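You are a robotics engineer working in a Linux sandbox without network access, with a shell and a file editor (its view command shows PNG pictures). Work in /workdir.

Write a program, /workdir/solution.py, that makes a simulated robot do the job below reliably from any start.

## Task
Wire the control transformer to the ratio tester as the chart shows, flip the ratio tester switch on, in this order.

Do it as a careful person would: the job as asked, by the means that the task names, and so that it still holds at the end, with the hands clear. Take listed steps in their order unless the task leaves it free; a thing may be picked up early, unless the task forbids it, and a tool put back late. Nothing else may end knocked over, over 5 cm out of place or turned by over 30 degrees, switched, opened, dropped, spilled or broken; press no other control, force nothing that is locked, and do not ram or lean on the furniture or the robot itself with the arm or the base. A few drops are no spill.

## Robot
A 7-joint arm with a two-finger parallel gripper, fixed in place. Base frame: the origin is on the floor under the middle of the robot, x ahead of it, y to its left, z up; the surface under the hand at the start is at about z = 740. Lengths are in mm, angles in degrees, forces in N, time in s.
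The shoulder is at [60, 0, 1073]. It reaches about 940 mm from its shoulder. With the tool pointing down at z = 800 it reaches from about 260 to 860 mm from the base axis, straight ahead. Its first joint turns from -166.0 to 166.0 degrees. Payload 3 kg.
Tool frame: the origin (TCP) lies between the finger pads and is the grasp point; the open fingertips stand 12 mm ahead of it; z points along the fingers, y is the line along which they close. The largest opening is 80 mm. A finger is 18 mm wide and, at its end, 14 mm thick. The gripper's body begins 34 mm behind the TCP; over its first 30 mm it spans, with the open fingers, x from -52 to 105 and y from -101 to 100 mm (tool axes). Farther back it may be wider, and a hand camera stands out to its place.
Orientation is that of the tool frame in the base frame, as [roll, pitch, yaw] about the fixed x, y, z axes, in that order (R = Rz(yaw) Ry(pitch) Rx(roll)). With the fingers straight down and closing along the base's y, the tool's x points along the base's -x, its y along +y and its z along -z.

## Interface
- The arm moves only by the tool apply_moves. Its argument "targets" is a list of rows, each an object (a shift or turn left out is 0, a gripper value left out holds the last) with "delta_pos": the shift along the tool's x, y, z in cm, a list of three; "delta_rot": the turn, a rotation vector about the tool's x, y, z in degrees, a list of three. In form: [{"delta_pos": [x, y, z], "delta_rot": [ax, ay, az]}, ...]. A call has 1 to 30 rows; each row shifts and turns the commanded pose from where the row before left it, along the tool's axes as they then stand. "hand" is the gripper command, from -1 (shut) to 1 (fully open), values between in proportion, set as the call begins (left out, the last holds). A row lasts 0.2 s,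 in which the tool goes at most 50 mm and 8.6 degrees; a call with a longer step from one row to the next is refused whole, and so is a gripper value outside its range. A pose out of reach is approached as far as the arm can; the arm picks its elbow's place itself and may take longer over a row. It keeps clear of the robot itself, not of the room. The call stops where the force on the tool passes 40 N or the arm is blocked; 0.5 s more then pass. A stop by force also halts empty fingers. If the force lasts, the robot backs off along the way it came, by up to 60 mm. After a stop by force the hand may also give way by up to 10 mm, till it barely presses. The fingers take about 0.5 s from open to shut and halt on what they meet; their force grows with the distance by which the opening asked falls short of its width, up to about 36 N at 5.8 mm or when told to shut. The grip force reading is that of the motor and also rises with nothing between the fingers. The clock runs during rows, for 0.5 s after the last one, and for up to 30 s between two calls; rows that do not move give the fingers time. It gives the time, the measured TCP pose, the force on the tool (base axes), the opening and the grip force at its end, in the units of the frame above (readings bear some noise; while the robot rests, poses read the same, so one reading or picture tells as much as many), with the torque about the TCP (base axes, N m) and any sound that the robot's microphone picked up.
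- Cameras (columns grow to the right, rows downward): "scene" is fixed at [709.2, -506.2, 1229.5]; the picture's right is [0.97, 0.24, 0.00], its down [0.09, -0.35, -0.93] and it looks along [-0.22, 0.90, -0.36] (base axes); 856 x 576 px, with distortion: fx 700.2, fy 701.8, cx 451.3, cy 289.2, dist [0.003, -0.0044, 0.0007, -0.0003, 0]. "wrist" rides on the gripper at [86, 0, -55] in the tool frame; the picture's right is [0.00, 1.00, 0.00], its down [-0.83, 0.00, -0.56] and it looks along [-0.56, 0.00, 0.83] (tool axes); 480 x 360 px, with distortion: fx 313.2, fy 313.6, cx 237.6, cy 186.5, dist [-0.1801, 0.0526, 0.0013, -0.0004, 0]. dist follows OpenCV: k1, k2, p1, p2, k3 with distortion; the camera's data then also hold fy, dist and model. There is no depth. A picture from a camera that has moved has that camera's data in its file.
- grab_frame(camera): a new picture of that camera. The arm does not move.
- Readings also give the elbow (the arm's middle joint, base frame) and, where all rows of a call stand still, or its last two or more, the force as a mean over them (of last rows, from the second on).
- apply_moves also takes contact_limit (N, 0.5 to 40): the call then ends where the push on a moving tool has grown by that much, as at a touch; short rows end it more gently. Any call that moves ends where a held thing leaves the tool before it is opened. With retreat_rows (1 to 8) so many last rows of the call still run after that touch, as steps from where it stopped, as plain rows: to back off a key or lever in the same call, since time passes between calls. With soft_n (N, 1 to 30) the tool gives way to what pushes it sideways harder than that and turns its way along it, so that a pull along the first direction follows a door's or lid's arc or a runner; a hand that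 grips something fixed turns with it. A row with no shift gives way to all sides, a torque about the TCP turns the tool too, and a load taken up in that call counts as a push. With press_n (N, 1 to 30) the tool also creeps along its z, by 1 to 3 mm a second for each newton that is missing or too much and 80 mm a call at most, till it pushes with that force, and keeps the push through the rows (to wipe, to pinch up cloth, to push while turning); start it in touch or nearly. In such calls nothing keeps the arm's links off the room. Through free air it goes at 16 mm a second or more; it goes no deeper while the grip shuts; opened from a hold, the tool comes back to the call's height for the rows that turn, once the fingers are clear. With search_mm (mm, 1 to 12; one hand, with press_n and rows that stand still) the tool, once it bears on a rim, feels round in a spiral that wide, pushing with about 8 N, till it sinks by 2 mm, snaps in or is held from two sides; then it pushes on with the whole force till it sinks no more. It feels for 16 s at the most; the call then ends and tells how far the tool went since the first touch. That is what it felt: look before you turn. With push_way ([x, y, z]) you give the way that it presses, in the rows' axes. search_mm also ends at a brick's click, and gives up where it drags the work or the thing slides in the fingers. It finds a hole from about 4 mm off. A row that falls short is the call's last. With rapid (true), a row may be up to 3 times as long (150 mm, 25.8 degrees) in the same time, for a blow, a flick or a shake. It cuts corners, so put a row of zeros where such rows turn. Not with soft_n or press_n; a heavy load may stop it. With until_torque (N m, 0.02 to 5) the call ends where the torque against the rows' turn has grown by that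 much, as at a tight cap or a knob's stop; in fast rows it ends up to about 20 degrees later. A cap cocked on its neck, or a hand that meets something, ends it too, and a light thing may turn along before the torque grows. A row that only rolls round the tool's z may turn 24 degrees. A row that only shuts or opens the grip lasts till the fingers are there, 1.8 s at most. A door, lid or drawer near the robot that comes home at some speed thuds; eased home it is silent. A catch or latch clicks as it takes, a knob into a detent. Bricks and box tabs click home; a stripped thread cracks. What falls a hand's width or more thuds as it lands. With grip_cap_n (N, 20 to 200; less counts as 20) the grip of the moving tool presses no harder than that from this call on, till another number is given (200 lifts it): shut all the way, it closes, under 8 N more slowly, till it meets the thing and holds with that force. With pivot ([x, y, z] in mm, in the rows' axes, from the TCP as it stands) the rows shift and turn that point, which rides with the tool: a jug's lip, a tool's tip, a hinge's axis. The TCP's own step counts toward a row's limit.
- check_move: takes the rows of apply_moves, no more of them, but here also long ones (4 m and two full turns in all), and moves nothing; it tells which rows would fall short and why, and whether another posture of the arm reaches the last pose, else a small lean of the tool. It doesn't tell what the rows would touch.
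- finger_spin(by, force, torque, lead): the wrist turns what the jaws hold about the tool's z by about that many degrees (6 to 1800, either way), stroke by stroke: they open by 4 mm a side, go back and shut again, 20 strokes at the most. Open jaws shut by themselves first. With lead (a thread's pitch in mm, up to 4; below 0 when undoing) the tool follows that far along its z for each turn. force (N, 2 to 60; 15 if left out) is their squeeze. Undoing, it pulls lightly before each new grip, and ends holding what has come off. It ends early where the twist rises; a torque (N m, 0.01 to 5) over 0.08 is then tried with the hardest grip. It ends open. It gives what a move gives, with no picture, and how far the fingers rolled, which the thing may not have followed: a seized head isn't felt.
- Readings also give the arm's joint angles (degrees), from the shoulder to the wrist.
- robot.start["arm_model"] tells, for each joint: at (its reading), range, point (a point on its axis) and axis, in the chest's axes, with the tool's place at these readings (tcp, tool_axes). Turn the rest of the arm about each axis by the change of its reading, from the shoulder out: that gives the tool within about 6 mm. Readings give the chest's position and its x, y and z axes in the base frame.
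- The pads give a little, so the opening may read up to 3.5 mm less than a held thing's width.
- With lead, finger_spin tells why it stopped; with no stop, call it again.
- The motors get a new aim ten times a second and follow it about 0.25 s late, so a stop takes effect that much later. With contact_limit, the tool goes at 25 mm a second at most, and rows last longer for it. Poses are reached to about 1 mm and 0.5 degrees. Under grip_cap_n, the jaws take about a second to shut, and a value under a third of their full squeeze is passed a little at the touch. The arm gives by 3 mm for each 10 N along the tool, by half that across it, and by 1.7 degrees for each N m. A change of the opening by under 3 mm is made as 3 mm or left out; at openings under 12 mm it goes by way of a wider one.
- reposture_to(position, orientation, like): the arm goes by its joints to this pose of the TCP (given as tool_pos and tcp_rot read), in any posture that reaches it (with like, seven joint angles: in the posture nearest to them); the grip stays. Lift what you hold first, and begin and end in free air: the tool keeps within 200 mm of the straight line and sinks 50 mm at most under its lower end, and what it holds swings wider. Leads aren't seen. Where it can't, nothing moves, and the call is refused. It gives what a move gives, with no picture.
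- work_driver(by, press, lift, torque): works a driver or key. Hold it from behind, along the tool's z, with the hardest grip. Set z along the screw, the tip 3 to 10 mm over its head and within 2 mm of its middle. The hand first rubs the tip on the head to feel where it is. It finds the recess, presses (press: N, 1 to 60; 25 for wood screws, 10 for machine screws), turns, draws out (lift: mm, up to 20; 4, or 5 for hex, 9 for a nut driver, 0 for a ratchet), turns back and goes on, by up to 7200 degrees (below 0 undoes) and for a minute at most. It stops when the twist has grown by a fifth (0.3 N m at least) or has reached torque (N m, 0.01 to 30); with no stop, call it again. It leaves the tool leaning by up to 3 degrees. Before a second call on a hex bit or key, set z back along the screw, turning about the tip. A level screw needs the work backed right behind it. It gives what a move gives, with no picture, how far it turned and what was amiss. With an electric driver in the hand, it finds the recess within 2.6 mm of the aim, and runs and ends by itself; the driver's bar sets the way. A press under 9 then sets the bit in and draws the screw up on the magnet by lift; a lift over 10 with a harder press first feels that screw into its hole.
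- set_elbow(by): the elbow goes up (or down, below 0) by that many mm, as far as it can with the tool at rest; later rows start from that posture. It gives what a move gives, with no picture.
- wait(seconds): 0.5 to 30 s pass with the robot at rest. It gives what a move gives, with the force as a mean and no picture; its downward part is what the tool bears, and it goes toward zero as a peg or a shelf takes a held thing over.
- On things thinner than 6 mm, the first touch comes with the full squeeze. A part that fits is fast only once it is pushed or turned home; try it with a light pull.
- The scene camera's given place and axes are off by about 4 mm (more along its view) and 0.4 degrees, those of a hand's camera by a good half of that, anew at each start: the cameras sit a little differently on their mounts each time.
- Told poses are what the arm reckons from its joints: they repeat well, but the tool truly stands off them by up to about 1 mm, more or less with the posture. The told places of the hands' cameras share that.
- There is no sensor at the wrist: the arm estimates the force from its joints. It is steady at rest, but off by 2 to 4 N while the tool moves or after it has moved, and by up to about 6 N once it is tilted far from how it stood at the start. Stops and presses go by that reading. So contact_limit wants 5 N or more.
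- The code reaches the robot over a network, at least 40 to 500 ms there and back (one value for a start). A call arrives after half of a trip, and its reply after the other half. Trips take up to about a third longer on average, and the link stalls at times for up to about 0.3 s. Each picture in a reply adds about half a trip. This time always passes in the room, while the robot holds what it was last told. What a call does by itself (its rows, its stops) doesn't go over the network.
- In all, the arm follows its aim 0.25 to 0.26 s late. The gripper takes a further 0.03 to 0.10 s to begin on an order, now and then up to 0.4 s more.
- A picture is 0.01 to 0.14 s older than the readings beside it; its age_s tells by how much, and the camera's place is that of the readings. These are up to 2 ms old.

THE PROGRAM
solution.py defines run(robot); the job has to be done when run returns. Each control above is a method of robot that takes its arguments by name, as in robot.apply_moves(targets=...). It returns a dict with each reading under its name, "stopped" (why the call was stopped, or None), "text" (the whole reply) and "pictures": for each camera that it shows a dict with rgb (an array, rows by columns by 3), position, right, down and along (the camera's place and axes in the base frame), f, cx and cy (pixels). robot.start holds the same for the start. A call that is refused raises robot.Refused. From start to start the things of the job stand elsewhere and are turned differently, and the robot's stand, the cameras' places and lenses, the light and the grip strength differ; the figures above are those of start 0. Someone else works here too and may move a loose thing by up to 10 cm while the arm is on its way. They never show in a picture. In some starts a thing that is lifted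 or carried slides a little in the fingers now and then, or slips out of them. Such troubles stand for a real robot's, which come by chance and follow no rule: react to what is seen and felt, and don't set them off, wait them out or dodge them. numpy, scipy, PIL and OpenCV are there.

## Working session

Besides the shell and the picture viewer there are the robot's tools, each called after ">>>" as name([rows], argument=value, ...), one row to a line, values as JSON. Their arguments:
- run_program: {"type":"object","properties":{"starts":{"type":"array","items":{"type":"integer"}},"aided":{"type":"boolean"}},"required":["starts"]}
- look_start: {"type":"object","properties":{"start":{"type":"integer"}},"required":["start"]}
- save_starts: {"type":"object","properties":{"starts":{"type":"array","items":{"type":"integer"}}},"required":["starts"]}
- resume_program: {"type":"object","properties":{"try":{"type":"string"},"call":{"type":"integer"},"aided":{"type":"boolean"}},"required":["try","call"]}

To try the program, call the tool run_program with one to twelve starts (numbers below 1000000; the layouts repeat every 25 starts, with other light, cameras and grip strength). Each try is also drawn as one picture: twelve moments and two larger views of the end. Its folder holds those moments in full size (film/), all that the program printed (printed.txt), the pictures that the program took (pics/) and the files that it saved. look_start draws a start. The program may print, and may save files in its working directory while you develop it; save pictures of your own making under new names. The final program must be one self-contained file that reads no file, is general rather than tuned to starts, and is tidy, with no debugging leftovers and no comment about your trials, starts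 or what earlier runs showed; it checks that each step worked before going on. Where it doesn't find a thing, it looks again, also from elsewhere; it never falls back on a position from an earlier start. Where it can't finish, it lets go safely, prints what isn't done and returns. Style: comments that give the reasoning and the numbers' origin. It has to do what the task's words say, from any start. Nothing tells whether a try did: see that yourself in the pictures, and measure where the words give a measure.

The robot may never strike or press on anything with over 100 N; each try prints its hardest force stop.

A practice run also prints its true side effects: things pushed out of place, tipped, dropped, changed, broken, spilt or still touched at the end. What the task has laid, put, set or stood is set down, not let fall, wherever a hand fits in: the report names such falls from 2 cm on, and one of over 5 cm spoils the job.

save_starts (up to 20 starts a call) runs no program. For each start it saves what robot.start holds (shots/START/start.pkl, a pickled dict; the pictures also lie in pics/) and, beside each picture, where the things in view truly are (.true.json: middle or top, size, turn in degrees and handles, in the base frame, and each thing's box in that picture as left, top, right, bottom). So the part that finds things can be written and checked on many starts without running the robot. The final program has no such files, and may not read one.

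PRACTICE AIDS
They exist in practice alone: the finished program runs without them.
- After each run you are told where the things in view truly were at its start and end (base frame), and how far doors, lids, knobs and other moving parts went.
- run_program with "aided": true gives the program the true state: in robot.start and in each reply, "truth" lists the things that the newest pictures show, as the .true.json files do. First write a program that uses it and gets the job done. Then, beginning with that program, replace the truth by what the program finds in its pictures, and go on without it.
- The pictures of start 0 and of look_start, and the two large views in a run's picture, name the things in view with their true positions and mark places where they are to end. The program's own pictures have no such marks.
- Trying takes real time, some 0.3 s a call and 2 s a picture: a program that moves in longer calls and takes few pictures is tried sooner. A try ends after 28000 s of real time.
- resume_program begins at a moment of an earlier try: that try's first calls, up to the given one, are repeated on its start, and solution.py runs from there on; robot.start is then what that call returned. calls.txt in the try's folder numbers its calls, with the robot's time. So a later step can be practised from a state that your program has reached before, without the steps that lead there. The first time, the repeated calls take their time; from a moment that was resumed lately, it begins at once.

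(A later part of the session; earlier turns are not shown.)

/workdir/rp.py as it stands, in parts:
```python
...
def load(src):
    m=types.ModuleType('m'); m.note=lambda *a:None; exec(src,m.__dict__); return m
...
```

```bash
cd /workdir && cat src/b_view.py src/c_bench.py
```

```text
# ---------------------------------------------------------------------------------------------------
# Pictures
# ---------------------------------------------------------------------------------------------------

class View:
    """A wrist picture, its camera, and its colours relative to the grey-white bench top."""

    def __init__(self, picture, tool, opening, mount_error, white):
        self.tool_at, self.tool_axes = tool
        self.eye = np.array(picture["position"], float) + self.tool_axes @ mount_error
        u, _, vt = np.linalg.svd(np.array([picture["right"], picture["down"], picture["along"]], float))
        self.axes = u @ vt
        self.matrix = np.array([[picture["f"], 0, picture["cx"]],
                                [0, picture.get("fy", picture["f"]), picture["cy"]], [0, 0, 1]], float)
        self.dist = np.array(picture.get("dist", np.zeros(5)), float)
        raw = cv2.GaussianBlur(picture["rgb"].astype(np.float32), (0, 0), 0.6)
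        self.free = self.outside_fingers(raw.shape[:2], opening)
        self.white = self.bench_colour(raw, white)
        self.rgb = raw / self.white

    def outside_fingers(self, shape, opening):
        """1 where the picture shows the room, 0 on the fingers (their outline, grown by 1 mm)."""
        free = np.ones(shape, np.float32)
        for side in (-1, 1):
            for inner, outer, zs in ((-1, 15, (-7, 13)), (6, 21, (-15, -6)), (10, 28, (-30, -14))):
                corners = grid((-10, 10), side * (opening / 2 + np.array([inner, outer])), zs)
                outline = self.project(self.tool_at + corners @ self.tool_axes.T)
                cv2.fillConvexPoly(free, cv2.convexHull(np.int32(outline)), 0)
        return free

    def bench_colour(self, raw, before):
        """The brighter of the nearly grey pixels are bench top; with too few, the last estimate holds."""
        pixels = raw[self.free > 0][::7]
        cast = pixels / (np.float32([1, 1, 1]) if before is None else before)
        grey = pixels[cast.min(1) > (0.68 if before is None else 0.85) * cast.max(1)]
        if before is not None and len(grey) < 0.25 * len(pixels):
            return before
        return np.median(grey[grey.sum(1) >= np.percentile(grey.sum(1), 40)], 0)

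    def project(self, points):
        seen = (np.asarray(points, np.float32) - np.float32(self.eye)) @ np.float32(self.axes.T)
        depth = np.maximum(seen[..., 2], 1)
        # The lens model holds only near the picture; places far outside it must stay outside.
        x, y = np.clip(seen[..., 0] / depth, -1.6, 1.6), np.clip(seen[..., 1] / depth, -1.6, 1.6)
        k1, k2, p1, p2, k3 = self.dist.tolist()
        r2 = x * x + y * y
        radial = 1 + r2 * (k1 + r2 * (k2 + r2 * k3))
        (fx, _, cx), (_, fy, cy) = self.matrix[:2].tolist()
        return np.stack([fx * (x * radial + 2 * p1 * x * y + p2 * (r2 + 2 * x * x)) + cx,
                         fy * (y * radial + p1 * (r2 + 2 * y * y) + 2 * p2 * x * y) + cy], -1)

    def ray(self, pixel):
        x, y = cv2.undistortPointsIter(np.array(pixel, float).reshape(1, 1, 2), self.matrix, self.dist,
                                       None, None, (cv2.TERM_CRITERIA_COUNT, 30, 0)).ravel()
        ray = np.array([x, y, 1]) @ self.axes
        return ray / np.linalg.norm(ray)

    def drop(self, ray, z):
        """Where a line of sight comes down to height z."""
        return self.eye + ray * (z - self.eye[2]) / min(ray[2], -0.1)

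    def colours(self, points):
        return sample(self.rgb, self.project(points))

    def shows(self, points):
        return sample(self.free, self.project(points)) > 0.99


def paint(rgb, name):
    """How much a colour (bench top = 1, 1, 1) looks like a paint, from 0 to 1.

    Lit from above they read: red (1.1, .34, .3), yellow (1.3, 1.1, .3), blue (.33, .55, .95), black
    (.33, .33, .33), brown (.62, .38, .27), slate (.57, .66, .77). Ratios to the brightest channel
    are used, as shade changes them little.
    """
    bright = np.maximum(rgb.max(-1), 1e-3)
    r, g, b = np.moveaxis(rgb, -1, 0) / np.maximum(bright, 0.25)

    def ramp(value, zero, one):
        return np.clip((value - zero) / (one - zero), 0, 1)

    if name == "red":       # the second term keeps out the orange-brown of wood and stains
        return ramp(r - g - 1.5 * np.maximum(g - b, 0), 0.1, 0.55) * ramp(bright, 0.3, 0.55)
    if name == "yellow":
        return ramp(np.minimum(r, g) - b - np.maximum(r - g, 0), 0.04, 0.34) * ramp(bright, 0.4, 0.7)
    if name == "blue":
        return ramp(b - r, 0.15, 0.6) * ramp(bright, 0.3, 0.5)
    if name == "brown":
        return (ramp(r - g, 0.05, 0.28) * ramp(r - g, 0.62, 0.5) * ramp(g - b, 0.3, 0.2)
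                * ramp(bright, 1.0, 0.8))
    if name == "slate":
        return (ramp(b - r, 0.06, 0.2) * ramp(b - r, 0.6, 0.45) * ramp(b - g, 0.01, 0.06)
                * ramp(rgb[..., 0], 0.85, 0.7) * ramp(bright, 0.3, 0.42))
    grey = ramp(np.ptp(rgb, axis=-1), 0.3, 0.17)
    if name == "black":
        return ramp(bright, 0.75, 0.42) * grey
    return ramp(bright, 0.4, 0.55) * grey       # bare bench top


def mount_error(view):
    """The camera's true place minus its told place, in tool axes, from a picture of the open fingers.

    Each dark pad ends in a wedge on its white finger. The wedge's point is a fixed spot of the hand and
    shows the same on any background, so the lines of sight to the two points meet at the camera.
    """
    grey = np.log(view.rgb.mean(-1) + 0.06)
    row, column = np.mgrid[-30:31, -30:31].astype(np.float32)
    across = column - np.where(row < 0, -0.48 * row, 0.60 * row)       # the two edges' slopes
    wedge = -across * np.exp(-across ** 2 / 4.5) * ((abs(row) > 4) & (abs(row) < 27))
    normal, right_side = np.zeros((3, 3)), np.zeros(3)
    for side in (-1, 1):
        spot = view.tool_at + view.tool_axes @ [9.9, side * 48.7, -5.6]
        u, v = np.int32(view.project(spot)) - 28                       # search 8 mm each way
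        response = cv2.filter2D(grey, -1, np.ascontiguousarray(wedge[:, ::-side]))
        ray = view.ray(peak(response[v:v + 57, u:u + 57]) + [u, v])
        across_ray = np.eye(3) - np.outer(ray, ray)
        normal += across_ray
        right_side += across_ray @ spot
    return (np.linalg.solve(normal, right_side) - view.eye) @ view.tool_axes


def outline_score(view, layer, model, poses, reach):
    """For each pose: how well the paint ends along the painted box's outline, 1 for all of it.

    An edge is part of the outline if just one of its two faces is painted and turned to the camera.
    The paint is compared `reach` mm to either side of it, square to the line of sight.
    """
    f0, f1, l0, l1, top = model["boxes"][0]
    low, high = np.array([f0, l0, TABLE], float), np.array([f1, l1, top], float)
    spots, faces = [], []
    for a, b in itertools.combinations(range(3), 2):
        along = 3 - a - b
        for sign_a, sign_b in itertools.product((-1, 1), repeat=2):
            for share in np.linspace(0.15, 0.85, 4 + int(high[along] - low[along]) // 30):
                spot = low + share * (high - low)
                spot[a], spot[b] = (high if sign_a > 0 else low)[a], (high if sign_b > 0 else low)[b]
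                spots.append(spot)
                faces.append([np.eye(3)[a] * sign_a, np.eye(3)[b] * sign_b])
    spots, faces = np.array(spots), np.array(faces)
    offset = view.eye - poses * [1, 1, 0]
    eye = np.stack([(offset * way(poses[:, 2])).sum(1), (offset * way(poses[:, 2] + 90)).sum(1), offset[:, 2]], 1)
    sight = eye[:, None] - spots
    shown = np.einsum("psk,sfk->psf", sight, faces) > 0
    shown &= model["painted_front"] | (faces[..., 0] >= 0)
    outward = np.cross(np.cross(faces[:, 0], faces[:, 1]), sight)
    other_face = np.where(shown[..., :1], faces[:, 1], faces[:, 0])
    outward *= (np.sign((outward * other_face).sum(-1)) * reach / np.linalg.norm(outward, axis=-1))[..., None]
    inner, outer = view.project(place(spots - outward, poses)), view.project(place(spots + outward, poses))
    on_outline = shown[..., 0] != shown[..., 1]
    step = (sample(layer, inner) - sample(layer, outer)) * sample(view.free, inner) * sample(view.free, outer)
    return (step * on_outline).sum(1) / np.maximum(on_outline.sum(1), 1)


def fit_instrument(view, model, pose):
    """Fits an instrument's outline near a pose; gives the pose and its score."""
    layer = np.float32(paint(view.rgb, model["paint"]))
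    for reach, blur in ((8, 2.5), (2.5, 1.0)):
        soft = cv2.GaussianBlur(layer, (0, 0), blur)
        pose, score = climb(lambda poses: outline_score(view, soft, model, poses, reach), pose,
                            np.array([0.5, 0.5, 0.35]) * reach, 3)
    return pose, score


def search_instrument(view, model, shoulder):
    """The best pose of an instrument in the whole picture, with its panel turned towards the robot."""
    layer = np.float32(paint(view.rgb, model["paint"]))
    f0, f1, _, _, top = model["boxes"][0]
    step = 10 if f1 - f0 < 50 else 16           # about half the painted box's thickness, at the most
    tops = grid(np.arange(-600, 601, step), np.arange(-600, 601, step), [top]) + at_height(view.eye, 0)
    tops = tops[sample(cv2.blur(layer, (5, 5)) * view.free, view.project(tops)) > 0.35]
    if not len(tops):
        return None, 0.0
    tops = tops[::len(tops) // 700 + 1]
    facing = np.degrees(np.arctan2(tops[:, 1] - shoulder[1], tops[:, 0] - shoulder[0]))
    soft, guesses = cv2.GaussianBlur(layer, (0, 0), 3), []
    for skew in range(-63, 64, 9):
        poses = tops - way(facing + skew) * (f0 + f1) / 2
        poses[:, 2] = facing + skew
        scores = outline_score(view, soft, model, poses, step)
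        guesses.append((scores.max(), poses[np.argmax(scores)]))
    guesses.sort(key=lambda guess: -guess[0])
    return max((fit_instrument(view, model, pose) for _, pose in guesses[:3]), key=lambda fit: fit[1])


def find_socket(view, instrument, socket):
    """The middle of a socket near its expected place and its contrast with the panel (0 to 1); None out of view.

    The panel is redrawn as seen from the front, at 0.5 mm a pixel, and searched for a 16 mm disc that
    differs from it. The line of sight to that disc is then cut with the sockets' known height.
    """
    centre = instrument.point(0, instrument.sockets[socket], SOCKET_Z)
    left = way(instrument.heading + 90)
    offsets = np.arange(-48, 49) / 2
    points = centre + offsets[None, :, None] * left + offsets[:, None, None] * UP
    if not view.shows(points[32:65, 32:65]).all():
        return None
    rgb = view.colours(points)
    # The grey sockets lack the brown panel's colour; the coloured ones are darker than the white panel.
    plain = (rgb[..., 0] - rgb[..., 2]) / (rgb.max(-1) + 0.02) if instrument.model["painted_front"] else rgb.min(-1)
    panel = np.median(plain[:64, 20:-20][view.shows(points[:64, 20:-20])])
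    differs = np.float32(np.clip(1 - plain / max(panel, 0.1), 0, 1))
    radius = np.hypot(*np.meshgrid(offsets[24:-24], offsets[24:-24]))
    inside, ring = radius < 7.7, (radius > 8.2) & (radius < 12)
    response = cv2.filter2D(differs, -1, np.float32(inside / inside.sum() - ring / ring.sum()))
    window = response[24:-24, 36:-36]           # 12 mm up and down, 6 mm to the sides
    sideways, upwards = (peak(window) - [12, 24]) / 2
    ray = centre + sideways * left + upwards * UP - view.eye
    return view.drop(ray / np.linalg.norm(ray), SOCKET_Z), float(window.max())


def find_nose(view, colour, middle, axes):
    """Where a held plug is, from the front end of its body: (ahead, left) of `middle`, and a score 0 to 1."""
    offsets = np.arange(-72, 73) / 4
    nose = middle + axes[:, 0] * PLUG_NOSE
    points = nose + offsets[:, None, None] * axes[:, 0] + offsets[None, :, None] * axes[:, 1]
    rgb = view.colours(points)
    if colour == "black":
        rgb = rgb / max(np.percentile(rgb[80:].max(-1), 70), 0.5)       # the hand shades the bench
    f, l = np.abs(np.meshgrid(offsets[32:-32], offsets[32:-32], indexing="ij"))
    behind = offsets[32:-32, None] < 0
    body = behind & (f < 7) & (l < 6.8)
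    around = ~body & (f < np.where(behind, 7, 3)) & (l < 9.5) & (l > 2.8)       # without the pin
    kernel = np.float32(body / body.sum() - around / around.sum())
    window = cv2.filter2D(np.float32(paint(rgb, colour)), -1, kernel)[32:-32, 56:-56]   # 10 along, 4 across
    left, ahead = (peak(window) - [16, 40]) / 4
    return np.array([ahead, left]), float(window.max())


def find_tail(view, colour, instrument, socket):
    """How far a plug stands out of its socket, from the shoulders at its body's rear, and a score 0 to 1."""
    offsets = np.arange(-60, 61) / 2
    f, l = np.meshgrid(offsets, offsets, indexing="ij")
    rear = np.stack([f - PLUG_BODY, l + instrument.sockets[socket], np.full(f.shape, SOCKET_Z)], -1)
    rgb = view.colours(place(rear.reshape(-1, 3), instrument.pose[None]).reshape(rear.shape))
    f, l = f[36:-36, 36:-36], np.abs(l[36:-36, 36:-36])
    body, beside = (f > 0) & (f < 8) & (l < 6.5), (f < 0) & (f > -8) & (l > 4) & (l < 9)
    kernel = np.float32(body / body.sum() - beside / beside.sum())
    window = cv2.filter2D(np.float32(paint(rgb, colour)), -1, kernel)[30:73, 52:-52]    # 15 out, 6 in, 4 across
    return (30 - peak(window)[1]) / 2, float(window.max())


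# ---------------------------------------------------------------------------------------------------
# The leads on the bench
# ---------------------------------------------------------------------------------------------------

class Bench:
    """A plan of the bench at the lying plugs' height, 1 mm a pixel, kept up from the pictures."""

    CORNER = np.array([-500, -1100])        # the plan covers all that the arm can reach
    SIZE = (2200, 1600)
    CLEAR, FAINT = 0.70, 0.52               # a free plug scores over 0.8; a covered one, or two cables, less

    def __init__(self):
        self.layers = {name: np.zeros(self.SIZE, np.float32) for name in (*CHART, "bare")}
        self.slant = np.zeros((*self.SIZE, 2), np.float32)     # line of sight: mm in plan per mm of height
        self.found = {}                                        # colour -> its plugs, till the plan changes

    def update(self, view, tester, transformer):
        """Enters what the picture shows of the bench within 45 degrees of straight down.

        Gives the area of solid brown outside the instruments, which tells that the transformer has moved.
        """
        height = view.eye[2] - PLUG_Z
        middle = view.eye[:2] - self.CORNER
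        u0, v0 = np.maximum(np.int32(middle - height), 0)
        u1, v1 = np.minimum(np.int32(middle + height), self.SIZE[::-1])
        x, y = np.meshgrid(np.arange(u0, u1) + self.CORNER[0], np.arange(v0, v1) + self.CORNER[1])
        points = np.float32(np.stack([x, y, np.full(x.shape, PLUG_Z)], -1))
        slant = (points[..., :2] - np.float32(view.eye[:2])) / np.float32(height)
        hidden = np.any([one.hides(view.eye, points[::3, ::3], 3) for one in (tester, transformer)], 0)
        seen = view.shows(points) & (np.linalg.norm(slant, axis=-1) < 1)
        seen &= ~hidden.repeat(3, 0).repeat(3, 1)[:len(x), :x.shape[1]]
        rgb = view.colours(points)
        # Black counts against the grey around it, up to the size of two plugs side by side. That leaves
        # out shade and the dark floor.
        around = cv2.morphologyEx(np.minimum(rgb.min(-1), 1) * seen, cv2.MORPH_CLOSE, np.ones((43, 43), np.uint8))
        around = cv2.blur(around * seen, (9, 9)) / np.maximum(cv2.blur(np.float32(seen), (9, 9)), 0.01)
        for name, layer in self.layers.items():
            if name == "black":
                values = paint(rgb / np.maximum(around, 0.5)[..., None], name) * (around > 0.5)
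                values *= tester.local(points)[..., 0] < 170        # behind the tester lies its mains cord
            else:
                values = paint(rgb, name)
            if name == "bare":      # what has once been seen as bench top stays that
                values = np.maximum(values, layer[v0:v1, u0:u1])
            layer[v0:v1, u0:u1][seen] = values[seen]
        self.slant[v0:v1, u0:u1][seen] = slant[seen]
        self.found = {}
        return int(cv2.erode(np.uint8((paint(rgb, "brown") > 0.8) & seen), np.ones((7, 7), np.uint8)).sum())

    def forget(self, colour):
        self.layers[colour][:] = 0
        self.found = {}

    def at(self, name, points):
        return sample(self.layers[name], points[..., :2] - self.CORNER)

    def plug_score(self, colour, poses):
        """How much the plan looks like a plug at each pose: 1 for a 13 x 30 mm body with a cable behind.

        Seen aslant, the 13 mm high body looks wider and longer, so the places that should be free of
        its colour move out by as much. One flank may be taken up by the lead's other plug.
        """
        slant = 6.5 * sample(self.slant, poses[:, :2] - self.CORNER)
        longer = np.abs((slant * way(poses[:, 2])[:, :2]).sum(1))
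        wider = np.abs((slant * way(poses[:, 2] + 90)[:, :2]).sum(1))

        def mean(fs, ls):
            spots = grid(fs, ls, [0])
            spots = spots + np.sign(spots) * np.stack([longer, wider, 0 * wider], 1)[:, None] * (
                (np.abs(spots[:, 1:2]) > 6.5) * [0, 1, 0] + (np.abs(spots[:, :1] + 2) > 15) * [1, 0, 0])
            return self.at(colour, place(spots, poses)).mean(1)

        along = (-15, -10, -5, 0, 5, 9, 12)
        body = mean(along, (-5, 0, 5))
        freer, other = np.sort([mean(along, (-8,)), mean(along, (8,))], 0)
        nose, shoulders, tail = mean((15, 19), (-4.5, 4.5)), mean((-22,), (-7, 7)), mean((-21, -25, -30), (0,))
        ahead = mean((30, 33), (-2, 0, 2))
        return body - 0.4 * freer - 0.15 * other - 0.4 * nose - 0.15 * shoulders - 0.25 * (1 - tail) - 0.1 * ahead

    def plugs(self, colour, least=CLEAR):
        """The poses (x, y, heading of the pin) of up to two plugs of a colour, the clearer first."""
        if colour not in self.found:
            self.found[colour] = self.search(colour)
        return [pose for pose, score in self.found[colour] if score > least]

    def search(self, colour):
        solid = cv2.blur(self.layers[colour], (9, 9))[::2, ::2]     # a 4 mm cable fills under half of this
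        spots = np.argwhere(solid > 0.55)[:, ::-1] * 2 + self.CORNER
        spots = spots[::len(spots) // 1500 + 1]
        poses = np.c_[spots.repeat(36, 0), np.tile(np.arange(0, 360, 10), len(spots))].astype(float)
        scores = self.plug_score(colour, poses) if len(poses) else np.zeros(0)
        found = []
        while len(found) < 2 and len(scores) and scores.max() > 0.3:
            pose, score = climb(lambda near: self.plug_score(colour, near), poses[np.argmax(scores)],
                                np.array([1.0, 1.0, 4.0]), 3)
            taken = (np.abs(poses[:, :2] - pose[:2]) @ np.ones(2) < 60) & (
                np.abs((poses[:, :2] - pose[:2]) @ way(pose[2] + 90)[:2]) < 10)
            taken[np.argmax(scores)] = True
            scores[taken] = 0
            found.append((pose, score))
        return found

    def cable(self, colour, start, heading):
        """Follows a cable from a point in steps of 6 mm; gives rows of x, y and the way back.

        Where the cable is hidden (by another, or by a plug above it) it is sought up to 54 mm ahead.
        """
        point, path = at_height(start, 0), []
        bends, probes = np.arange(-40, 41, 5), np.array([-3, 0, 3, 7])
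        while len(path) < LEAD_LENGTH / 6:
            for steps in range(1, 10):
                ahead = point + way(heading + bends)[:, None] * (6 * steps + probes)[:, None]
                seen = self.at(colour, ahead).mean(1)
                best = np.argmax(seen - 0.003 * np.abs(bends))
                if seen[best] > (0.3 if steps == 1 else 0.5):
                    break
            else:
                break
            heading += bends[best]
            for _ in range(steps):
                point = point + 6 * way(heading)
                path.append([*point[:2], heading + 180])
        return np.array(path).reshape(-1, 3)

    def cable_of(self, colour, plug):
        return self.cable(colour, at_height(plug, 0) - 20 * way(plug[2]), plug[2] + 180)

    def crossings(self, colour, cable):
        """Where a cable meets other leads and may be hooked in them: (place, cable's length up to there)."""
        around = cable[:, None] + grid((-4, 0, 4), (-4, 0, 4), [0])
        met = np.any([(self.at(name, around) > 0.7).any(1) for name in CHART if name != colour], 0)
        return [(cable[index], 6.0 * index + 6) for index in np.flatnonzero(met)]

    def lost_end(self, colour, anchor):
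        """Where a lead whose plug can't be seen goes out of sight, as a pose pointing that way."""
        spots = np.argwhere(self.layers[colour][::3, ::3] > 0.6)[:, ::-1] * 3 + self.CORNER
        best = np.zeros((0, 3))
        for spot in spots[::len(spots) // 25 + 1]:
            headings = np.arange(0, 180, 10)
            lines = at_height(spot, 0) + way(headings)[:, None] * np.arange(-12, 13, 4)[:, None]
            heading = headings[np.argmax(self.at(colour, lines).mean(1))]
            path = np.vstack([self.cable(colour, spot, heading)[::-1], self.cable(colour, spot, heading + 180)])
            ends_near = len(path) and min(apart(path[0], anchor), apart(path[-1], anchor)) < LEAD_LENGTH
            if ends_near and len(path) > len(best) and self.on_bench(path).mean() > 0.7:
                best = path
        if len(best) < 15:
            return None
        return max(best[1], best[-2], key=lambda end: apart(end, anchor)) + [0, 0, 180]

    def on_bench(self, poses):
        """Whether bench top is seen all round each place, 25 mm out (cables may hide a little of it)."""
        ring = way(np.arange(0, 360, 20)) * 25
        return self.at("bare", place(ring, np.atleast_2d(poses))).mean(1) > 0.7

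    def clutter(self, colour, pose, fs, ls):
        """The share of the places (fs by ls about a pose) with a lead on them, but for the lead along its axis."""
        spots = grid(fs, ls, [0])
        points = place(spots, np.array([pose], float))[0]
        taken = [(self.at(name, points) > (0.7 if name == "black" else 0.45))
                 & ((name != colour) | (np.abs(spots[:, 1]) > 10)) for name in CHART]
        return float(np.any(taken, 0).mean())

    def lies_under(self, colour, other):
        """Whether the other lead crosses over this one somewhere, so that lifting this one would hook it."""
        for plug in self.plugs(colour):
            cable = self.cable_of(colour, plug)
            across = place(grid((0, 1.5, 3, 4.5), (-2, 0, 2), [0]), cable).reshape(-1, 3, 3)
            if len(cable) and ((self.at(other, across).max(1) > 0.7) & (self.at(colour, across).max(1) < 0.4)).any():
                return True
        return False

    def meets_plug(self, pose, opening):
        """Whether the fingers would come down or shut on a lying plug, other than one right between them."""
        others = [plug for colour in CHART for plug in self.plugs(colour, self.FAINT) if apart(plug, pose.at) > 10]
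        shape = np.vstack([grid(np.arange(-17, 14, 3), (-6.5, 6.5), [0]), grid((-21, 17, 22, 27), [0], [0])])
        tips = pose.at + 8 * pose.axes[:, 2]
        points = (place(shape, np.reshape(others, (-1, 3))) - tips) @ turn(UP, pose.heading)
        return bool((np.abs(points[..., :2]) < [13, opening / 2 + 16]).all(-1).any())
```

```bash
cd /workdir && cat t29.py t30.py kin.py ed.py chk.py; ls; ls runs 2>/dev/null | tail -30
```

```text
import pickle,glob,re,sys,collections,numpy as np
keys=collections.Counter()
for d in sorted(glob.glob('runs/0[12][0-9]_*' if len(sys.argv)<2 else f'runs/{sys.argv[1]}_*')):
    try: st,L=pickle.load(open(d+'/log.pkl','rb'))
    except Exception: continue
    for i,(n,kw,o) in enumerate(L,1):
        if n in('check_move','grab_frame') or 'text' not in o: continue
        for l in o['text'].split('\n'):
            k=re.sub(r'[-\d.]+','#',l.split(':')[0])[:70]; keys[k]+=1
            if 'lean' in l or 'struck' in l or 'bump' in l or 'touch' in l: print(d,i,l[:100],o['tool_pos'],o['tcp_rot'],np.int32(o['joint angles']))
for k,v in keys.most_common(): 
    if v<3000: print(v,k)
from t28 import *
from kin import Kin
import glob
m=cur(); rows=[]
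for d in sorted(glob.glob('runs/01[567]_*')+glob.glob('runs/02[01]_*')):
    try: te,tr=instruments(d[5:],m); st,L=pickle.load(open(d+'/log.pkl','rb'))
    except Exception as x: continue
    K=Kin(st); best=None
    for i,(n,kw,o) in enumerate(L,1):
        if 'joint angles' not in o or o['tool_pos'][2]>860: continue
        p,R,A,P=K.fk(np.array(o['joint angles']))
        D=lambda pts:min(one.distance(pts,one.model['boxes'][:3]) for one in (te,tr))
        ds=[D(P[5]+A[5]*np.linspace(0,s,12)[:,None]) for s in (60,90,120,-60)]
        rows.append((d[5:],i,'leant' in o['text'],*np.round(ds).tolist(),o['tool_pos'][2]))
print(len(rows))
seen=set()
for r in sorted(rows,key=lambda r:r[4]):
    if r[2] or (r[0] not in seen and len(seen)<12): print(r)
    if not r[2]: seen.add(r[0])
print(min(rows,key=lambda r:r[6]))
import numpy as np
from scipy.spatial.transform import Rotation as Rot
def rotm(a,t):
    K=np.array([[0,-a[2],a[1]],[a[2],0,-a[0]],[-a[1],a[0],0]])
    return np.eye(3)+np.sin(t)*K+(1-np.cos(t))*K@K
def rotvec(R):
    v=np.array([R[2,1]-R[1,2],R[0,2]-R[2,0],R[1,0]-R[0,1]])/2
    s=np.linalg.norm(v); c=(np.trace(R)-1)/2
    return v*np.arctan2(s,c)/s if s>1e-9 else v
class Kin:
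    def __init__(s,st):
        m=st['arm_model']; C=np.array(st['chest axes']).T; c=np.array(st['chest position'])
        s.q0=np.array(m['at']); s.lo,s.hi=np.array(m['range']).T
        s.pt=np.array(m['point'])@C.T+c; ax=np.array(m['axis'])@C.T; s.ax=ax/np.linalg.norm(ax,axis=1)[:,None]
        s.p=C@m['tcp']+c; s.R=C@np.array(m['tool_axes']).T
    def fk(s,q):
        R=np.eye(3); t=np.zeros(3); A=np.empty((7,3)); P=np.empty((7,3))
        for i in range(7):
            A[i]=R@s.ax[i]; P[i]=R@s.pt[i]+t
            R=R@rotm(s.ax[i],np.radians(q[i]-s.q0[i])); t=P[i]-R@s.pt[i]
        return R@s.p+t,R@s.R,A,P
    def ik(s,p,R,q,margin=4,it=60):
        q=np.array(q,float); lo=s.lo+margin; hi=s.hi-margin; q=np.clip(q,lo,hi)
        for k in range(it):
            pp,RR,A,P=s.fk(q)
            e=np.r_[p-pp,300*rotvec(R@RR.T)]
            n=np.linalg.norm(e)
            if n<0.3: return q
            if n>100: e*=100/n
            J=np.vstack([np.cross(A,pp-P).T,300*A.T])
            free=np.ones(7,bool)
            for _ in range(3):
                Jf=J*free; dq=np.degrees(Jf.T@np.linalg.solve(Jf@Jf.T+100*np.eye(6),e))
                bad=((q<=lo)&(dq<0))|((q>=hi)&(dq>0))
                if not bad.any(): break
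                free&=~bad
            q=np.clip(q+dq,lo,hi)
        return None
class Ed:
    def __init__(s,p): s.p='/workdir/src/'+p; s.s=open(s.p).read()
    def rep(s,a,b):
        assert s.s.count(a)==1,(s.s.count(a),a); s.s=s.s.replace(a,b)
    def cut(s,a,b,new):
        assert s.s.count(a)==1,(s.s.count(a),a); i=s.s.index(a); j=s.s.index(b,i+1) if b else len(s.s); s.s=s.s[:i]+new+s.s[j:]
    def save(s): open(s.p,'w').write(s.s)
# summary of runs: python chk.py 015
import sys,glob,re,os
for d in sorted(glob.glob(f'runs/{sys.argv[1]}_*'),key=lambda d:int(d.split('start')[1])):
    if not os.path.exists(d+'/notes.txt'): print(d,'no notes'); continue
    N=open(d+'/notes.txt').read().splitlines()
    f=[l.split()[2][:3]+l.split()[-1] for l in N if ' fetch ' in l]
    pr=sum(' probe ' in l for l in N); 
    print(d[5:],' '.join(f),'| probes',pr,'snaps',sum('snap' in l for l in N),'short',sum('travel short' in l for l in N),'trouble',sum('TROUBLE' in l for l in N))
    if len(sys.argv)>2:
        for l in N:
            if re.search(sys.argv[2],l): print('    ',l[:190])
__pycache__
base.py
build.sh
chk.py
e1.py
e2.py
e3.py
e4.py
e5.py
ed.py
exp1.py
exp2.py
kin.py
lg.py
lp.py
mkexp.sh
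pics
rp.py
runs
shots
solution.py
src
src_016
src_017
src_020
src_021
start0
t1.py
t10.py
t11.py
t12.py
t13.py
t14.py
t15.py
t16.py
t2.py
t20.py
t21.py
t22.py
t23.py
t24.py
t25.py
t26.py
t27.py
t28.py
t29.py
t3.py
t30.py
t4.py
t5.py
t6.py
t7.py
t8.py
t9.py
tools.py
tv.py
v
xs.py
017_start69
017_start71
017_start72
017_start73
017_start74
018_start73
019_start73
020_start52
020_start53
020_start57
020_start58
020_start94
020_start96
020_start98
020_start99
021_start123
021_start124
021_start75
021_start76
021_start78
021_start79
021_start80
021_start81
021_start83
021_start84
021_start85
021_start87
022_start83
023_start83
024_start123
```

```bash
cd /workdir && cat t28.py rp.py lg.py; python t29.py 021 | cut -c1-220 | head -30; python t30.py | cut -c1-160
```

```text
from rp import *
import re,sys
def views(d,m,calls):
    st,L=pickle.load(open(f'runs/{d}/log.pkl','rb')); rd=st; white=None; err=np.zeros(3); n=0
    for i,(name,kw,o) in enumerate(L[:max(calls)],1):
        if 'tool_pos' in o: rd=o
        if name!='grab_frame': continue
        tool=(np.array(rd['tool_pos']),Rotation.from_euler('xyz',rd['tcp_rot'],degrees=True).as_matrix())
        v=m.View(o['pictures']['wrist'],tool,rd['width'],err,white); white=v.white; n+=1
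        if n==1: err=m.mount_error(v)
        if i in calls: yield i,v
def instruments(d,m):
    line=[l for l in open(f'runs/{d}/notes.txt') if 'instruments' in l][0]
    ps=[np.array(x.split(),float) for x in re.findall(r'\[([-\d. ]+)\]',line)]
    return m.Instrument(m.TESTER,ps[0]),m.Instrument(m.TRANSFORMER,ps[1])
if __name__=='__main__':
  ims=[]
  for size in (31,45):
    m=load(''.join(open(f'src/{n}.py').read() for n in ('a_head','b_view','c_bench','d_arm','e_job')).replace('disc(31)',f'disc({size})'))
    d='020_start99'; te,tr=instruments(d,m); row=[]
    for i,v in views(d,m,(310,313,322)):
        b=m.Bench(); b.update(v,te,tr); b.plugs('black'); print(size,i,[(p,round(s,2)) for p,s in b.found['black']])
        j=types.SimpleNamespace(tester=te,bench=b,instruments=(te,tr))
        row.append(plan_image(m,j,[(p,(0,255,0)) for p,s in b.found['black']],2.5,f=(-170,-10),l=(130,310)))
    ims.append(np.hstack(row))
  cv2.imwrite('v/p.png',np.vstack(ims))
# replay a run's log up to a call with that run's own program; gives the job rebuilt on the present sources
import pickle,types,numpy as np,os,cv2
from scipy.spatial.transform import Rotation
np.set_printoptions(precision=1,suppress=True,linewidth=200)
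class Stop(BaseException): pass
def load(src):
    m=types.ModuleType('m'); m.note=lambda *a:None; exec(src,m.__dict__); return m
def cur():
    return load(''.join(open(f'src/{n}.py').read() for n in ('a_head','b_view','c_bench','d_arm','e_job')))
def replay(run,upto):
    st,L=pickle.load(open(f'runs/{run}/log.pkl','rb'))
    m=load(open(f'runs/{run}/solution.py').read().split('\nimport pickle, traceback')[0])
    class R:
        class Refused(Exception): pass
        start=st; n=0; free=False
        def __getattr__(s,name):
            def call(**kw):
                if s.free: assert name=='check_move'; s.checks+=1; return {'text':'every row is in reach'}
                if s.n>=upto: raise Stop
                if L[s.n][0]!=name: raise s.Refused('diverged')
                s.n+=1; o=L[s.n-1][2]
                if 'refused' in o: raise s.Refused(o['refused'])
                return o
            return call
    r=R(); jobs=[]; init=m.Job.__init__
    def i2(s,robot): init(s,robot); jobs.append(s)
    m.Job.__init__=i2
    try: m.run(r)
    except Stop: pass
    r.free=True; r.checks=0
    return m,jobs[0],L
def upgrade(job):
    m=cur(); j=m.Job(job.arm.robot)
    j.arm.__dict__.update(job.arm.__dict__); j.bench.__dict__.update(job.bench.__dict__)
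    for k in ('tester','transformer'):
        o=getattr(job,k); n=m.Instrument(m.TESTER if k=='tester' else m.TRANSFORMER,o.pose); n.plugged=set(o.plugged); setattr(j,k,n)
    j.last_seen=job.last_seen
    return m,j
def plan_image(m,job,marks=(),scale=1.0,f=(-330,200),l=(-560,420)):
    F,Lf=np.meshgrid(np.arange(f[1],f[0],-1/scale),np.arange(l[1],l[0],-1/scale),indexing='ij')
    P=m.place(np.stack([F,Lf,0*F],-1).reshape(-1,3),job.tester.pose[None]).reshape(*F.shape,3)
    im=np.repeat((60+140*job.bench.at('bare',P))[...,None],3,-1)
    for c,bgr in dict(black=(0,0,0),red=(0,0,255),yellow=(0,220,255),blue=(255,80,0)).items():
        a=job.bench.at(c,P)[...,None]; im=im*(1-a)+a*np.array(bgr)
    im=np.ascontiguousarray(np.uint8(im))
    px=lambda p:tuple(int(v) for v in ((l[1]-job.tester.local(m.at_height(p,0))[1])*scale,(f[1]-job.tester.local(m.at_height(p,0))[0])*scale))
    for I in job.instruments:
        for f0,f1,l0,l1,t in I.boxes(): cv2.polylines(im,[np.int32([px(I.point(a,b,0)) for a,b in((f0,l0),(f0,l1),(f1,l1),(f1,l0))])],True,(255,255,255),1)
    for p,col in marks:
        cv2.circle(im,px(p),3,col,-1)
        if len(p)==3: cv2.line(im,px(p),px(m.at_height(p,0)+22*m.way(p[2])),col,1)
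    return im
import sys,pickle,numpy as np
st,L=pickle.load(open(f'runs/{sys.argv[1]}/log.pkl','rb'))
a,b=(int(sys.argv[2]),int(sys.argv[3])) if len(sys.argv)>2 else (0,9999)
for i,(n,kw,o) in enumerate(L,1):
    if not a<=i<=b: continue
    if 'refused' in o: print(i,n,'REFUSED',o['refused'][:90]); continue
    if n=='check_move': print(i,'check',o['text'][:110]); continue
    if n=='grab_frame':
        print(i,'pic',[(t['name'],t['centre'],t['yaw']) for t in o.get('truth',[]) if 'plug' in t['name']] if len(sys.argv)>4 else ''); continue
    print(i,n[:5],len(kw.get('targets',[])),{k:round(v,2) for k,v in kw.items() if isinstance(v,(int,float))},o['time'],o['tool_pos'],o['tcp_rot'],np.round(o['joint angles']).astype(int).tolist(),o['ft_force'],o['width'],o['stopped'] or '',o.get('heard',''))
runs/021_start75 375 the forearm leant on something, up to 15 N [855.1, 324.5, 774.9] [-179.9, -25.4, 8.8] [  28   77  -12   46    6   32 -165]
runs/021_start75 376 the forearm leant on something, up to 19 N [855.3, 324.6, 775.1] [-179.8, -25.5, 8.8] [  28   77  -12   46    6   32 -165]
runs/021_start75 377 the forearm leant on something, up to 21 N [855.0, 324.5, 774.7] [-179.7, -25.4, 8.7] [  28   77  -12   46    6   32 -165]
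runs/021_start75 378 the forearm leant on something, up to 20 N [854.3, 324.1, 826.2] [180.0, -25.0, 8.9] [  30   69  -14   53    9   34 -167]
2966 time
2966 tool_pos
2966 tcp_rot
2966 ft_force
2966 ft_torque
2966 width
2966 finger_force
2966 joint angles
2966 elbow
2966 chest position
2966 chest axes
2914 joints allow a turn about the tool's z of
278 mean force
108 heard
15 out of reach, approached as far as the arm can
4 the forearm leant on something, up to # N
3 stopped in row #
7290
('015_start0', 232, True, 69.0, 41.0, 22.0, 106.0, 757.5)
('015_start0', 233, True, 69.0, 42.0, 23.0, 106.0, 757.7)
('015_start0', 231, False, 76.0, 50.0, 34.0, 115.0, 768.7)
('021_start75', 375, True, 61.0, 52.0, 48.0, 100.0, 774.9)
('021_start75', 376, True, 61.0, 52.0, 48.0, 100.0, 775.1)
('021_start75', 377, True, 61.0, 52.0, 48.0, 100.0, 774.7)
('021_start75', 412, False, 67.0, 52.0, 48.0, 91.0, 755.2)
('017_start64', 269, False, 64.0, 53.0, 48.0, 101.0, 762.6)
('020_start94', 276, False, 69.0, 54.0, 39.0, 115.0, 760.4)
('017_start74', 427, False, 73.0, 59.0, 48.0, 119.0, 755.8)
('020_start52', 141, False, 67.0, 67.0, 67.0, 68.0, 755.6)
('017_start65', 213, False, 83.0, 68.0, 62.0, 128.0, 755.5)
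('015_start0', 234, True, 92.0, 69.0, 55.0, 134.0, 790.4)
('015_start2', 878, False, 70.0, 70.0, 70.0, 58.0, 755.4)
('016_start2', 299, False, 70.0, 70.0, 70.0, 74.0, 756.6)
('017_start71', 600, False, 78.0, 73.0, 65.0, 103.0, 768.1)
('021_start76', 380, False, 81.0, 73.0, 62.0, 120.0, 756.0)
('020_start57', 253, False, 84.0, 76.0, 76.0, 123.0, 755.7)
('021_start75', 378, True, 110.0, 105.0, 102.0, 137.0, 826.2)
('015_start2', 878, False, 70.0, 70.0, 70.0, 58.0, 755.4)
```

```bash
cd /workdir && python chk.py 021 'TROUBLE|REFUSED|travel short|straightened' | cut -c1-230; python - <<'E'
import pickle
st,L=pickle.load(open('runs/021_start75/log.pkl','rb'))
print(st['arm_model'])
for i,(n,kw,o) in enumerate(L,1):
    if 'leant' in o.get('text',''):
        print(i,n,{k:v for k,v in kw.items() if k!='targets'}); print(o['text'][:600]); print([k for k in o]); break
E
```

```text
021_start75 blu0 blu1 blu0 bla0 bla0 red0 red1 red0 yel0 yel0 yel0 | probes 8 snaps 8 short 1 trouble 1
     [146|214s] straightened 600 -45 [75.7, 13.7, 3.1, 113.0, -0.8, 53.3, -134.4]
     [240|348s] straightened 600 -45 [76.1, 13.7, 2.7, 113.0, -0.8, 53.4, -134.5]
     [283|414s] straightened 600 -45 [29.8, 13.8, 2.1, 112.8, -0.2, 53.5, -135.1]
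     [288|420s] travel short P([ 188.9  644.3 1030. ] h73 t30 r0) [55.7, 12.5, 22.7, 121.1, -20.8, 18.8, -158.4]
     [291|424s] straightened 600 -45 [76.8, 13.8, 2.0, 112.8, -0.4, 53.6, -134.7]
     [355|546s] straightened 600 -45 [54.8, 13.6, 2.8, 113.1, -0.8, 53.2, -134.6]
     [376|562s] TROUBLE the hand was stopped (short of its aim) move<grasp<take<fetch [855 324 775] [  28   77  -12   46    6   32 -165] [1.7, 2.8, -1.9]
021_start76 blu0 blu0 bla0 bla0 red0 red0 yel0 yel0 | probes 8 snaps 8 short 0 trouble 0
     [87|94s] straightened 600 -45 [73.7, 13.9, 2.3, 112.8, -0.6, 53.5, -134.9]
     [114|152s] straightened 600 -45 [5.5, 13.4, 1.9, 113.4, -0.4, 52.9, -134.5]
     [208|284s] straightened 600 -45 [7.0, 13.6, 0.5, 113.2, -0.1, 53.1, -134.9]
     [236|306s] straightened 600 -45 [4.9, 13.6, 0.5, 113.2, -0.2, 53.2, -134.8]
     [264|359s] straightened 600 -45 [6.1, 13.6, 1.3, 113.3, -0.5, 52.9, -134.6]
     [284|378s] straightened 600 -45 [7.3, 13.6, 1.9, 113.3, -0.4, 53.0, -134.5]
     [356|501s] straightened 600 -45 [5.8, 13.6, 1.5, 113.1, -0.3, 53.2, -135.0]
     [374|522s] straightened 600 -45 [7.8, 13.6, 2.3, 113.2, -0.8, 53.1, -134.5]
021_start78 bla0 bla1 bla0 blu0 blu1 blu0 red0 red0 yel0 yel0 | probes 8 snaps 8 short 0 trouble 0
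     [71|90s] straightened 600 -45 [26.3, 13.8, 2.1, 112.9, -0.8, 53.5, -134.2]
     [187|258s] straightened 600 -45 [16.1, 13.7, 2.0, 113.0, -0.5, 53.3, -134.6]
     [212|285s] straightened 600 -45 [32.6, 13.8, 3.7, 112.9, -0.9, 53.6, -134.7]
     [240|339s] straightened 600 -45 [38.7, 13.6, 1.3, 113.3, -0.4, 53.0, -134.6]
     [293|410s] straightened 600 -45 [-27.5, 13.8, 2.7, 113.0, -0.6, 53.2, -134.5]
     [321|460s] straightened 600 -45 [-32.1, 13.6, -0.5, 113.0, 0.3, 53.3, -135.3]
     [340|483s] straightened 600 -45 [-28.0, 13.6, 1.5, 113.1, -0.2, 53.2, -135.1]
     [387|557s] straightened 600 -45 [-31.1, 13.7, 3.1, 113.1, -0.8, 53.3, -134.6]
021_start79 blu0 blu0 bla0 bla0 yel1 yel0 yel0 red0 red0 | probes 8 snaps 8 short 0 trouble 0
     [40|46s] straightened 600 -45 [29.3, 13.7, 2.1, 113.0, -0.6, 53.3, -134.4]
     [111|157s] straightened 600 -45 [-30.5, 13.6, 1.5, 113.2, -0.3, 53.0, -134.8]
     [229|326s] straightened 600 -45 [-41.4, 13.6, -0.1, 113.2, -0.1, 53.2, -134.6]
     [262|380s] straightened 600 -45 [-40.8, 13.7, -0.8, 113.1, 0.4, 53.1, -135.4]
     [287|426s] straightened 600 -45 [-10.3, 13.7, 1.0, 112.9, -0.4, 53.4, -134.6]
     [311|456s] straightened 600 -45 [-41.8, 13.6, 3.1, 113.2, -1.0, 53.1, -134.2]
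     [358|532s] straightened 600 -45 [-26.9, 13.8, 2.2, 113.0, -0.8, 53.3, -134.3]
     [386|596s] straightened 600 -45 [-32.3, 13.6, 3.4, 113.1, -1.0, 53.2, -134.0]
021_start80 blu0 blu0 red0 bla0 bla0 red1 red0 yel0 yel0 | probes 8 snaps 8 short 0 trouble 0
     [19|32s] straightened 600 -45 [26.6, 13.8, 2.2, 112.7, -0.5, 53.6, -134.5]
     [91|117s] straightened 600 -45 [39.9, 13.8, 1.7, 112.8, -0.3, 53.6, -134.6]
     [167|249s] straightened 600 -45 [-33.0, 13.7, 1.2, 113.0, -0.4, 53.4, -134.8]
     [235|341s] straightened 600 -45 [42.9, 13.7, 2.7, 113.0, -0.8, 53.4, -134.4]
021_start81 blu0 blu0 bla0 bla0 red0 red1 red0 yel0 yel0 | probes 8 snaps 8 short 0 trouble 0
     [72|99s] straightened 600 -45 [64.4, 13.7, 3.3, 113.1, -1.0, 53.3, -134.5]
     [268|411s] straightened 600 -45 [17.8, 13.6, 3.0, 113.1, -1.0, 53.2, -134.5]
021_start83 red0 red0 blu2 blu0 blu1 blu1 blu0 bla2 bla0 bla0 yel0 yel0 | probes 9 snaps 8 short 1 trouble 2
     [105|133s] straightened 600 -45 [54.9, 13.7, 3.2, 113.0, -0.8, 53.4, -134.4]
     [142|190s] TROUBLE the hand could not be raised straighten<unwind<look<look_for [250 382 890] [163  23 -87 155  53  18 -10] [0.5, -0.6, 0.1]
     [825|485s] TROUBLE no loose black plug was found lost_end<fetch<connect<work [ 41 545 890] [128  18 -26 136  75   1 119] [1.2, -0.4, -2.6]
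     [828|497s] travel short P([605.2 363.  970. ] h225 t0 r0) [143.6, 21.6, -42.0, 135.5, 81.9, 5.7, 117.7]
     [833|507s] straightened 600 -45 [86.0, 13.7, 5.8, 113.2, -1.7, 53.1, -133.9]
021_start84 blu0 blu0 bla0 bla0 red0 red0 yel0 yel0 | probes 8 snaps 8 short 0 trouble 0
     [122|196s] straightened 600 -45 [73.5, 13.7, 3.3, 113.0, -1.0, 53.3, -134.0]
     [258|429s] straightened 600 -45 [31.4, 13.6, 2.2, 113.2, -0.5, 53.1, -134.7]
     [350|590s] straightened 600 -45 [31.2, 13.9, 2.3, 112.8, -0.7, 53.6, -134.8]
021_start85 blu0 blu0 bla0 bla0 red0 red0 yel0 yel0 | probes 8 snaps 8 short 0 trouble 0
     [261|339s] straightened 600 -45 [45.3, 13.7, 2.4, 113.0, -0.5, 53.2, -134.6]
     [361|480s] straightened 600 -45 [44.9, 13.7, 2.7, 112.9, -0.9, 53.4, -134.5]
021_start87 blu0 blu1 blu0 bla0 bla0 red0 red0 yel0 yel0 | probes 8 snaps 8 short 0 trouble 0
     [70|90s] straightened 600 -45 [66.4, 13.6, 3.2, 113.2, -0.7, 53.0, -134.6]
     [252|337s] straightened 600 -45 [18.4, 13.6, 2.4, 113.1, -0.7, 53.3, -134.4]
     [279|384s] straightened 600 -45 [15.8, 13.8, 1.3, 112.9, -0.4, 53.5, -134.6]
     [369|511s] straightened 600 -45 [14.9, 13.9, 2.4, 112.7, -0.7, 53.7, -134.5]
021_start123 red0 red0 blu0 blu2 blu2 blu0 bla1 bla1 bla0 bla1 bla1 bla1 bla1 bla0 yel0 yel0 | probes 8 snaps 8 short 0 trouble 3
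     [156|244s] straightened 600 -45 [56.6, 13.7, 2.5, 112.9, -0.8, 53.6, -134.5]
     [176|272s] TROUBLE the fingers did not get hold of the blue lead (18.2) grasp<pull_out<fetch<connect [309 488 758] [ 77  34  -7 127  58   4 -58] [0.5, 0.4, 2.2]
     [231|382s] straightened 600 -45 [62.3, 13.8, 1.5, 112.8, -0.8, 53.4, -134.3]
     [282|477s] TROUBLE the hand was stopped (short of its aim) move<carry<deposit<lay_down [258 347 818] [-115  -12  162  157  -61   -9 -135] [1.4, 0.1, 2.1]
     [283|477s] REFUSED apply_moves row 1 steps farther than a row can; nothing moved
     [283|477s] TROUBLE a move was refused: row 1 steps farther than a row can; nothing moved send<try_move<deposit<lay_down [258 347 818] [-115  -12  162  157  -61   -9 -135] [1.4, 0.1, 2.1]
     [295|511s] straightened 600 -45 [29.9, 13.7, 1.9, 113.0, -0.7, 53.4, -134.5]
     [345|587s] straightened 600 -45 [68.7, 13.8, 3.0, 112.9, -0.9, 53.4, -134.5]
     [356|604s] straightened 600 -45 [63.7, 13.7, 3.3, 113.0, -1.1, 53.3, -134.1]
     [532|956s] straightened 600 -45 [33.1, 13.6, 3.3, 113.2, -0.9, 53.1, -134.5]
021_start124 blu2 blu2 blu0 blu0 bla0 bla0 red0 red1 red0 yel0 yel0 | probes 8 snaps 8 short 0 trouble 0
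{'at': [64.78, -5.23, 0.66, 112.9, 0.03, 72.34, 65.42], 'range': [[-164.0, 164.0], [-99.0, 99.0], [-164.0, 164.0], [6.0, 174.0], [-164.0, 164.0], [-33.0, 179.0], [-209.0, 119.0]], 'point': [[60.0, 0.0, 0.0], [60.0, 0.0, 0.0], [47.7, -26.1, 314.7], [81.9, 48.7, 322.2], [244.4, 404.2, 284.3], [244.4, 404.2, 284.3], [281.1, 484.2, 177.3]], 'axis': [[0.0, 0.0, 1.0], [-0.9047, 0.4261, 0.0], [-0.0388, -0.0825, 0.9958], [-0.9095, 0.4157, -0.001], [0.3964, 0.8665, -0.3035], [-0.9094, 0.4159, -0.0006], [0.0005, -0.0004, -1.0]], 'slides': [False, False, False, False, False, False, False], 'tcp': [281.1, 484.1, 77.3], 'tool_axes': [[-1.0, -0.0001, -0.0005], [-0.0001, 1.0, -0.0004], [0.0005, -0.0004, -1.0]]}
375 apply_moves {}
time: 560.7
tool_pos: [855.1, 324.5, 774.9]
tcp_rot: [-179.9, -25.4, 8.8]
ft_force: [2.0, 2.7, -1.7]
ft_torque: [-0.12, 0.15, -0.08]
width: 28.1
finger_force: 0.1
joint angles: [28.8, 77.0, -12.1, 46.8, 6.7, 32.4, -165.1]
elbow: [354.0, 142.0, 1064.9]
joints allow a turn about the tool's z of: [300.0, -50.0]
the forearm leant on something, up to 15 N
chest position: [-0.4, -0.1, 1073.0]
chest axes: [[1.0, 0.0, 0.0003], [0.0, 1.0, 0.0002], [-0.0003, -0.0002, 1.0]]
['stopped', 'text', 'time', 'tool_pos', 'tcp_rot', 'ft_force', 'ft_torque', 'width', 'finger_force', 'joint angles', 'elbow', "joints allow a turn about the tool's z of", 'the forearm leant on something, up to 15 N', 'chest position', 'chest axes', 'pictures']
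```

```bash
cd /workdir && tail -32 runs/023_start83/solution.py; cat runs/023_start83/printed.txt | cut -c1-200 | tail -30; cat mkexp.sh
```

```text
def run(robot):
    r = robot.start
    print(r["joint angles"], r["elbow"], r["tool_pos"])
    for by in (400, 400):
        try:
            r = robot.set_elbow(by=by)
        except robot.Refused as x:
            print("refused", x); break
        print(r["time"], r["joint angles"], r["elbow"], r["tool_pos"], r["tcp_rot"], r["stopped"], r["text"].split("elbow:")[1][:260])
[89.9, 45.3, -55.7, 122.1, 101.7, 31.8, 95.7] [129.0, 257.1, 1262.0] [573.3, 323.8, 844.5]
390.2 [62.8, 31.0, -25.1, 121.1, 91.0, 13.0, 92.1] [195.0, 186.0, 1305.0] [573.5, 323.7, 844.6] [-179.8, -29.8, 44.7] None  [195.0, 186.0, 1305.0]
out of reach, approached as far as the arm can: row 1
chest position: [0.1, -0.1, 1073.0]
chest axes: [[1.0, 0.0, 0.0], [0.0, 1.0, 0.0], [0.0, 0.0, 1.0]]
391.4 [46.2, 28.6, -7.1, 121.3, 84.7, 5.5, 92.9] [221.9, 153.9, 1310.9] [573.5, 323.5, 844.4] [-179.8, -29.8, 44.7] None  [221.9, 153.9, 1310.9]
out of reach, approached as far as the arm can: row 1
chest position: [0.1, -0.1, 1073.0]
chest axes: [[1.0, 0.0, 0.0], [0.0, 1.0, 0.0], [0.0, 0.0, 1.0]]
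#!/bin/sh
cd /workdir; cat src/a_head.py src/b_view.py src/c_bench.py src/d_arm.py src/e_job.py > solution.py; cat >> solution.py <<'EOT'
np.set_printoptions(precision=1, suppress=True, linewidth=200)
def note(*a): print(*a)
_N=[0]
def snap(arm, tag):
    p=arm.robot.grab_frame(camera="wrist")["pictures"]["wrist"]["rgb"][...,::-1].copy(); r=arm.reading
    cv2.putText(p,tag,(5,20),0,0.6,(0,0,255),2); cv2.imwrite(f"x{_N[0]:02d}.png",p); _N[0]+=1
    print(tag,np.int32(r['tool_pos']),r['ft_force'],r['width'],(r['stopped'] or '')[:40],np.int32(r['joint angles']))
EOT
cat $1 >> solution.py; python -m py_compile solution.py
```

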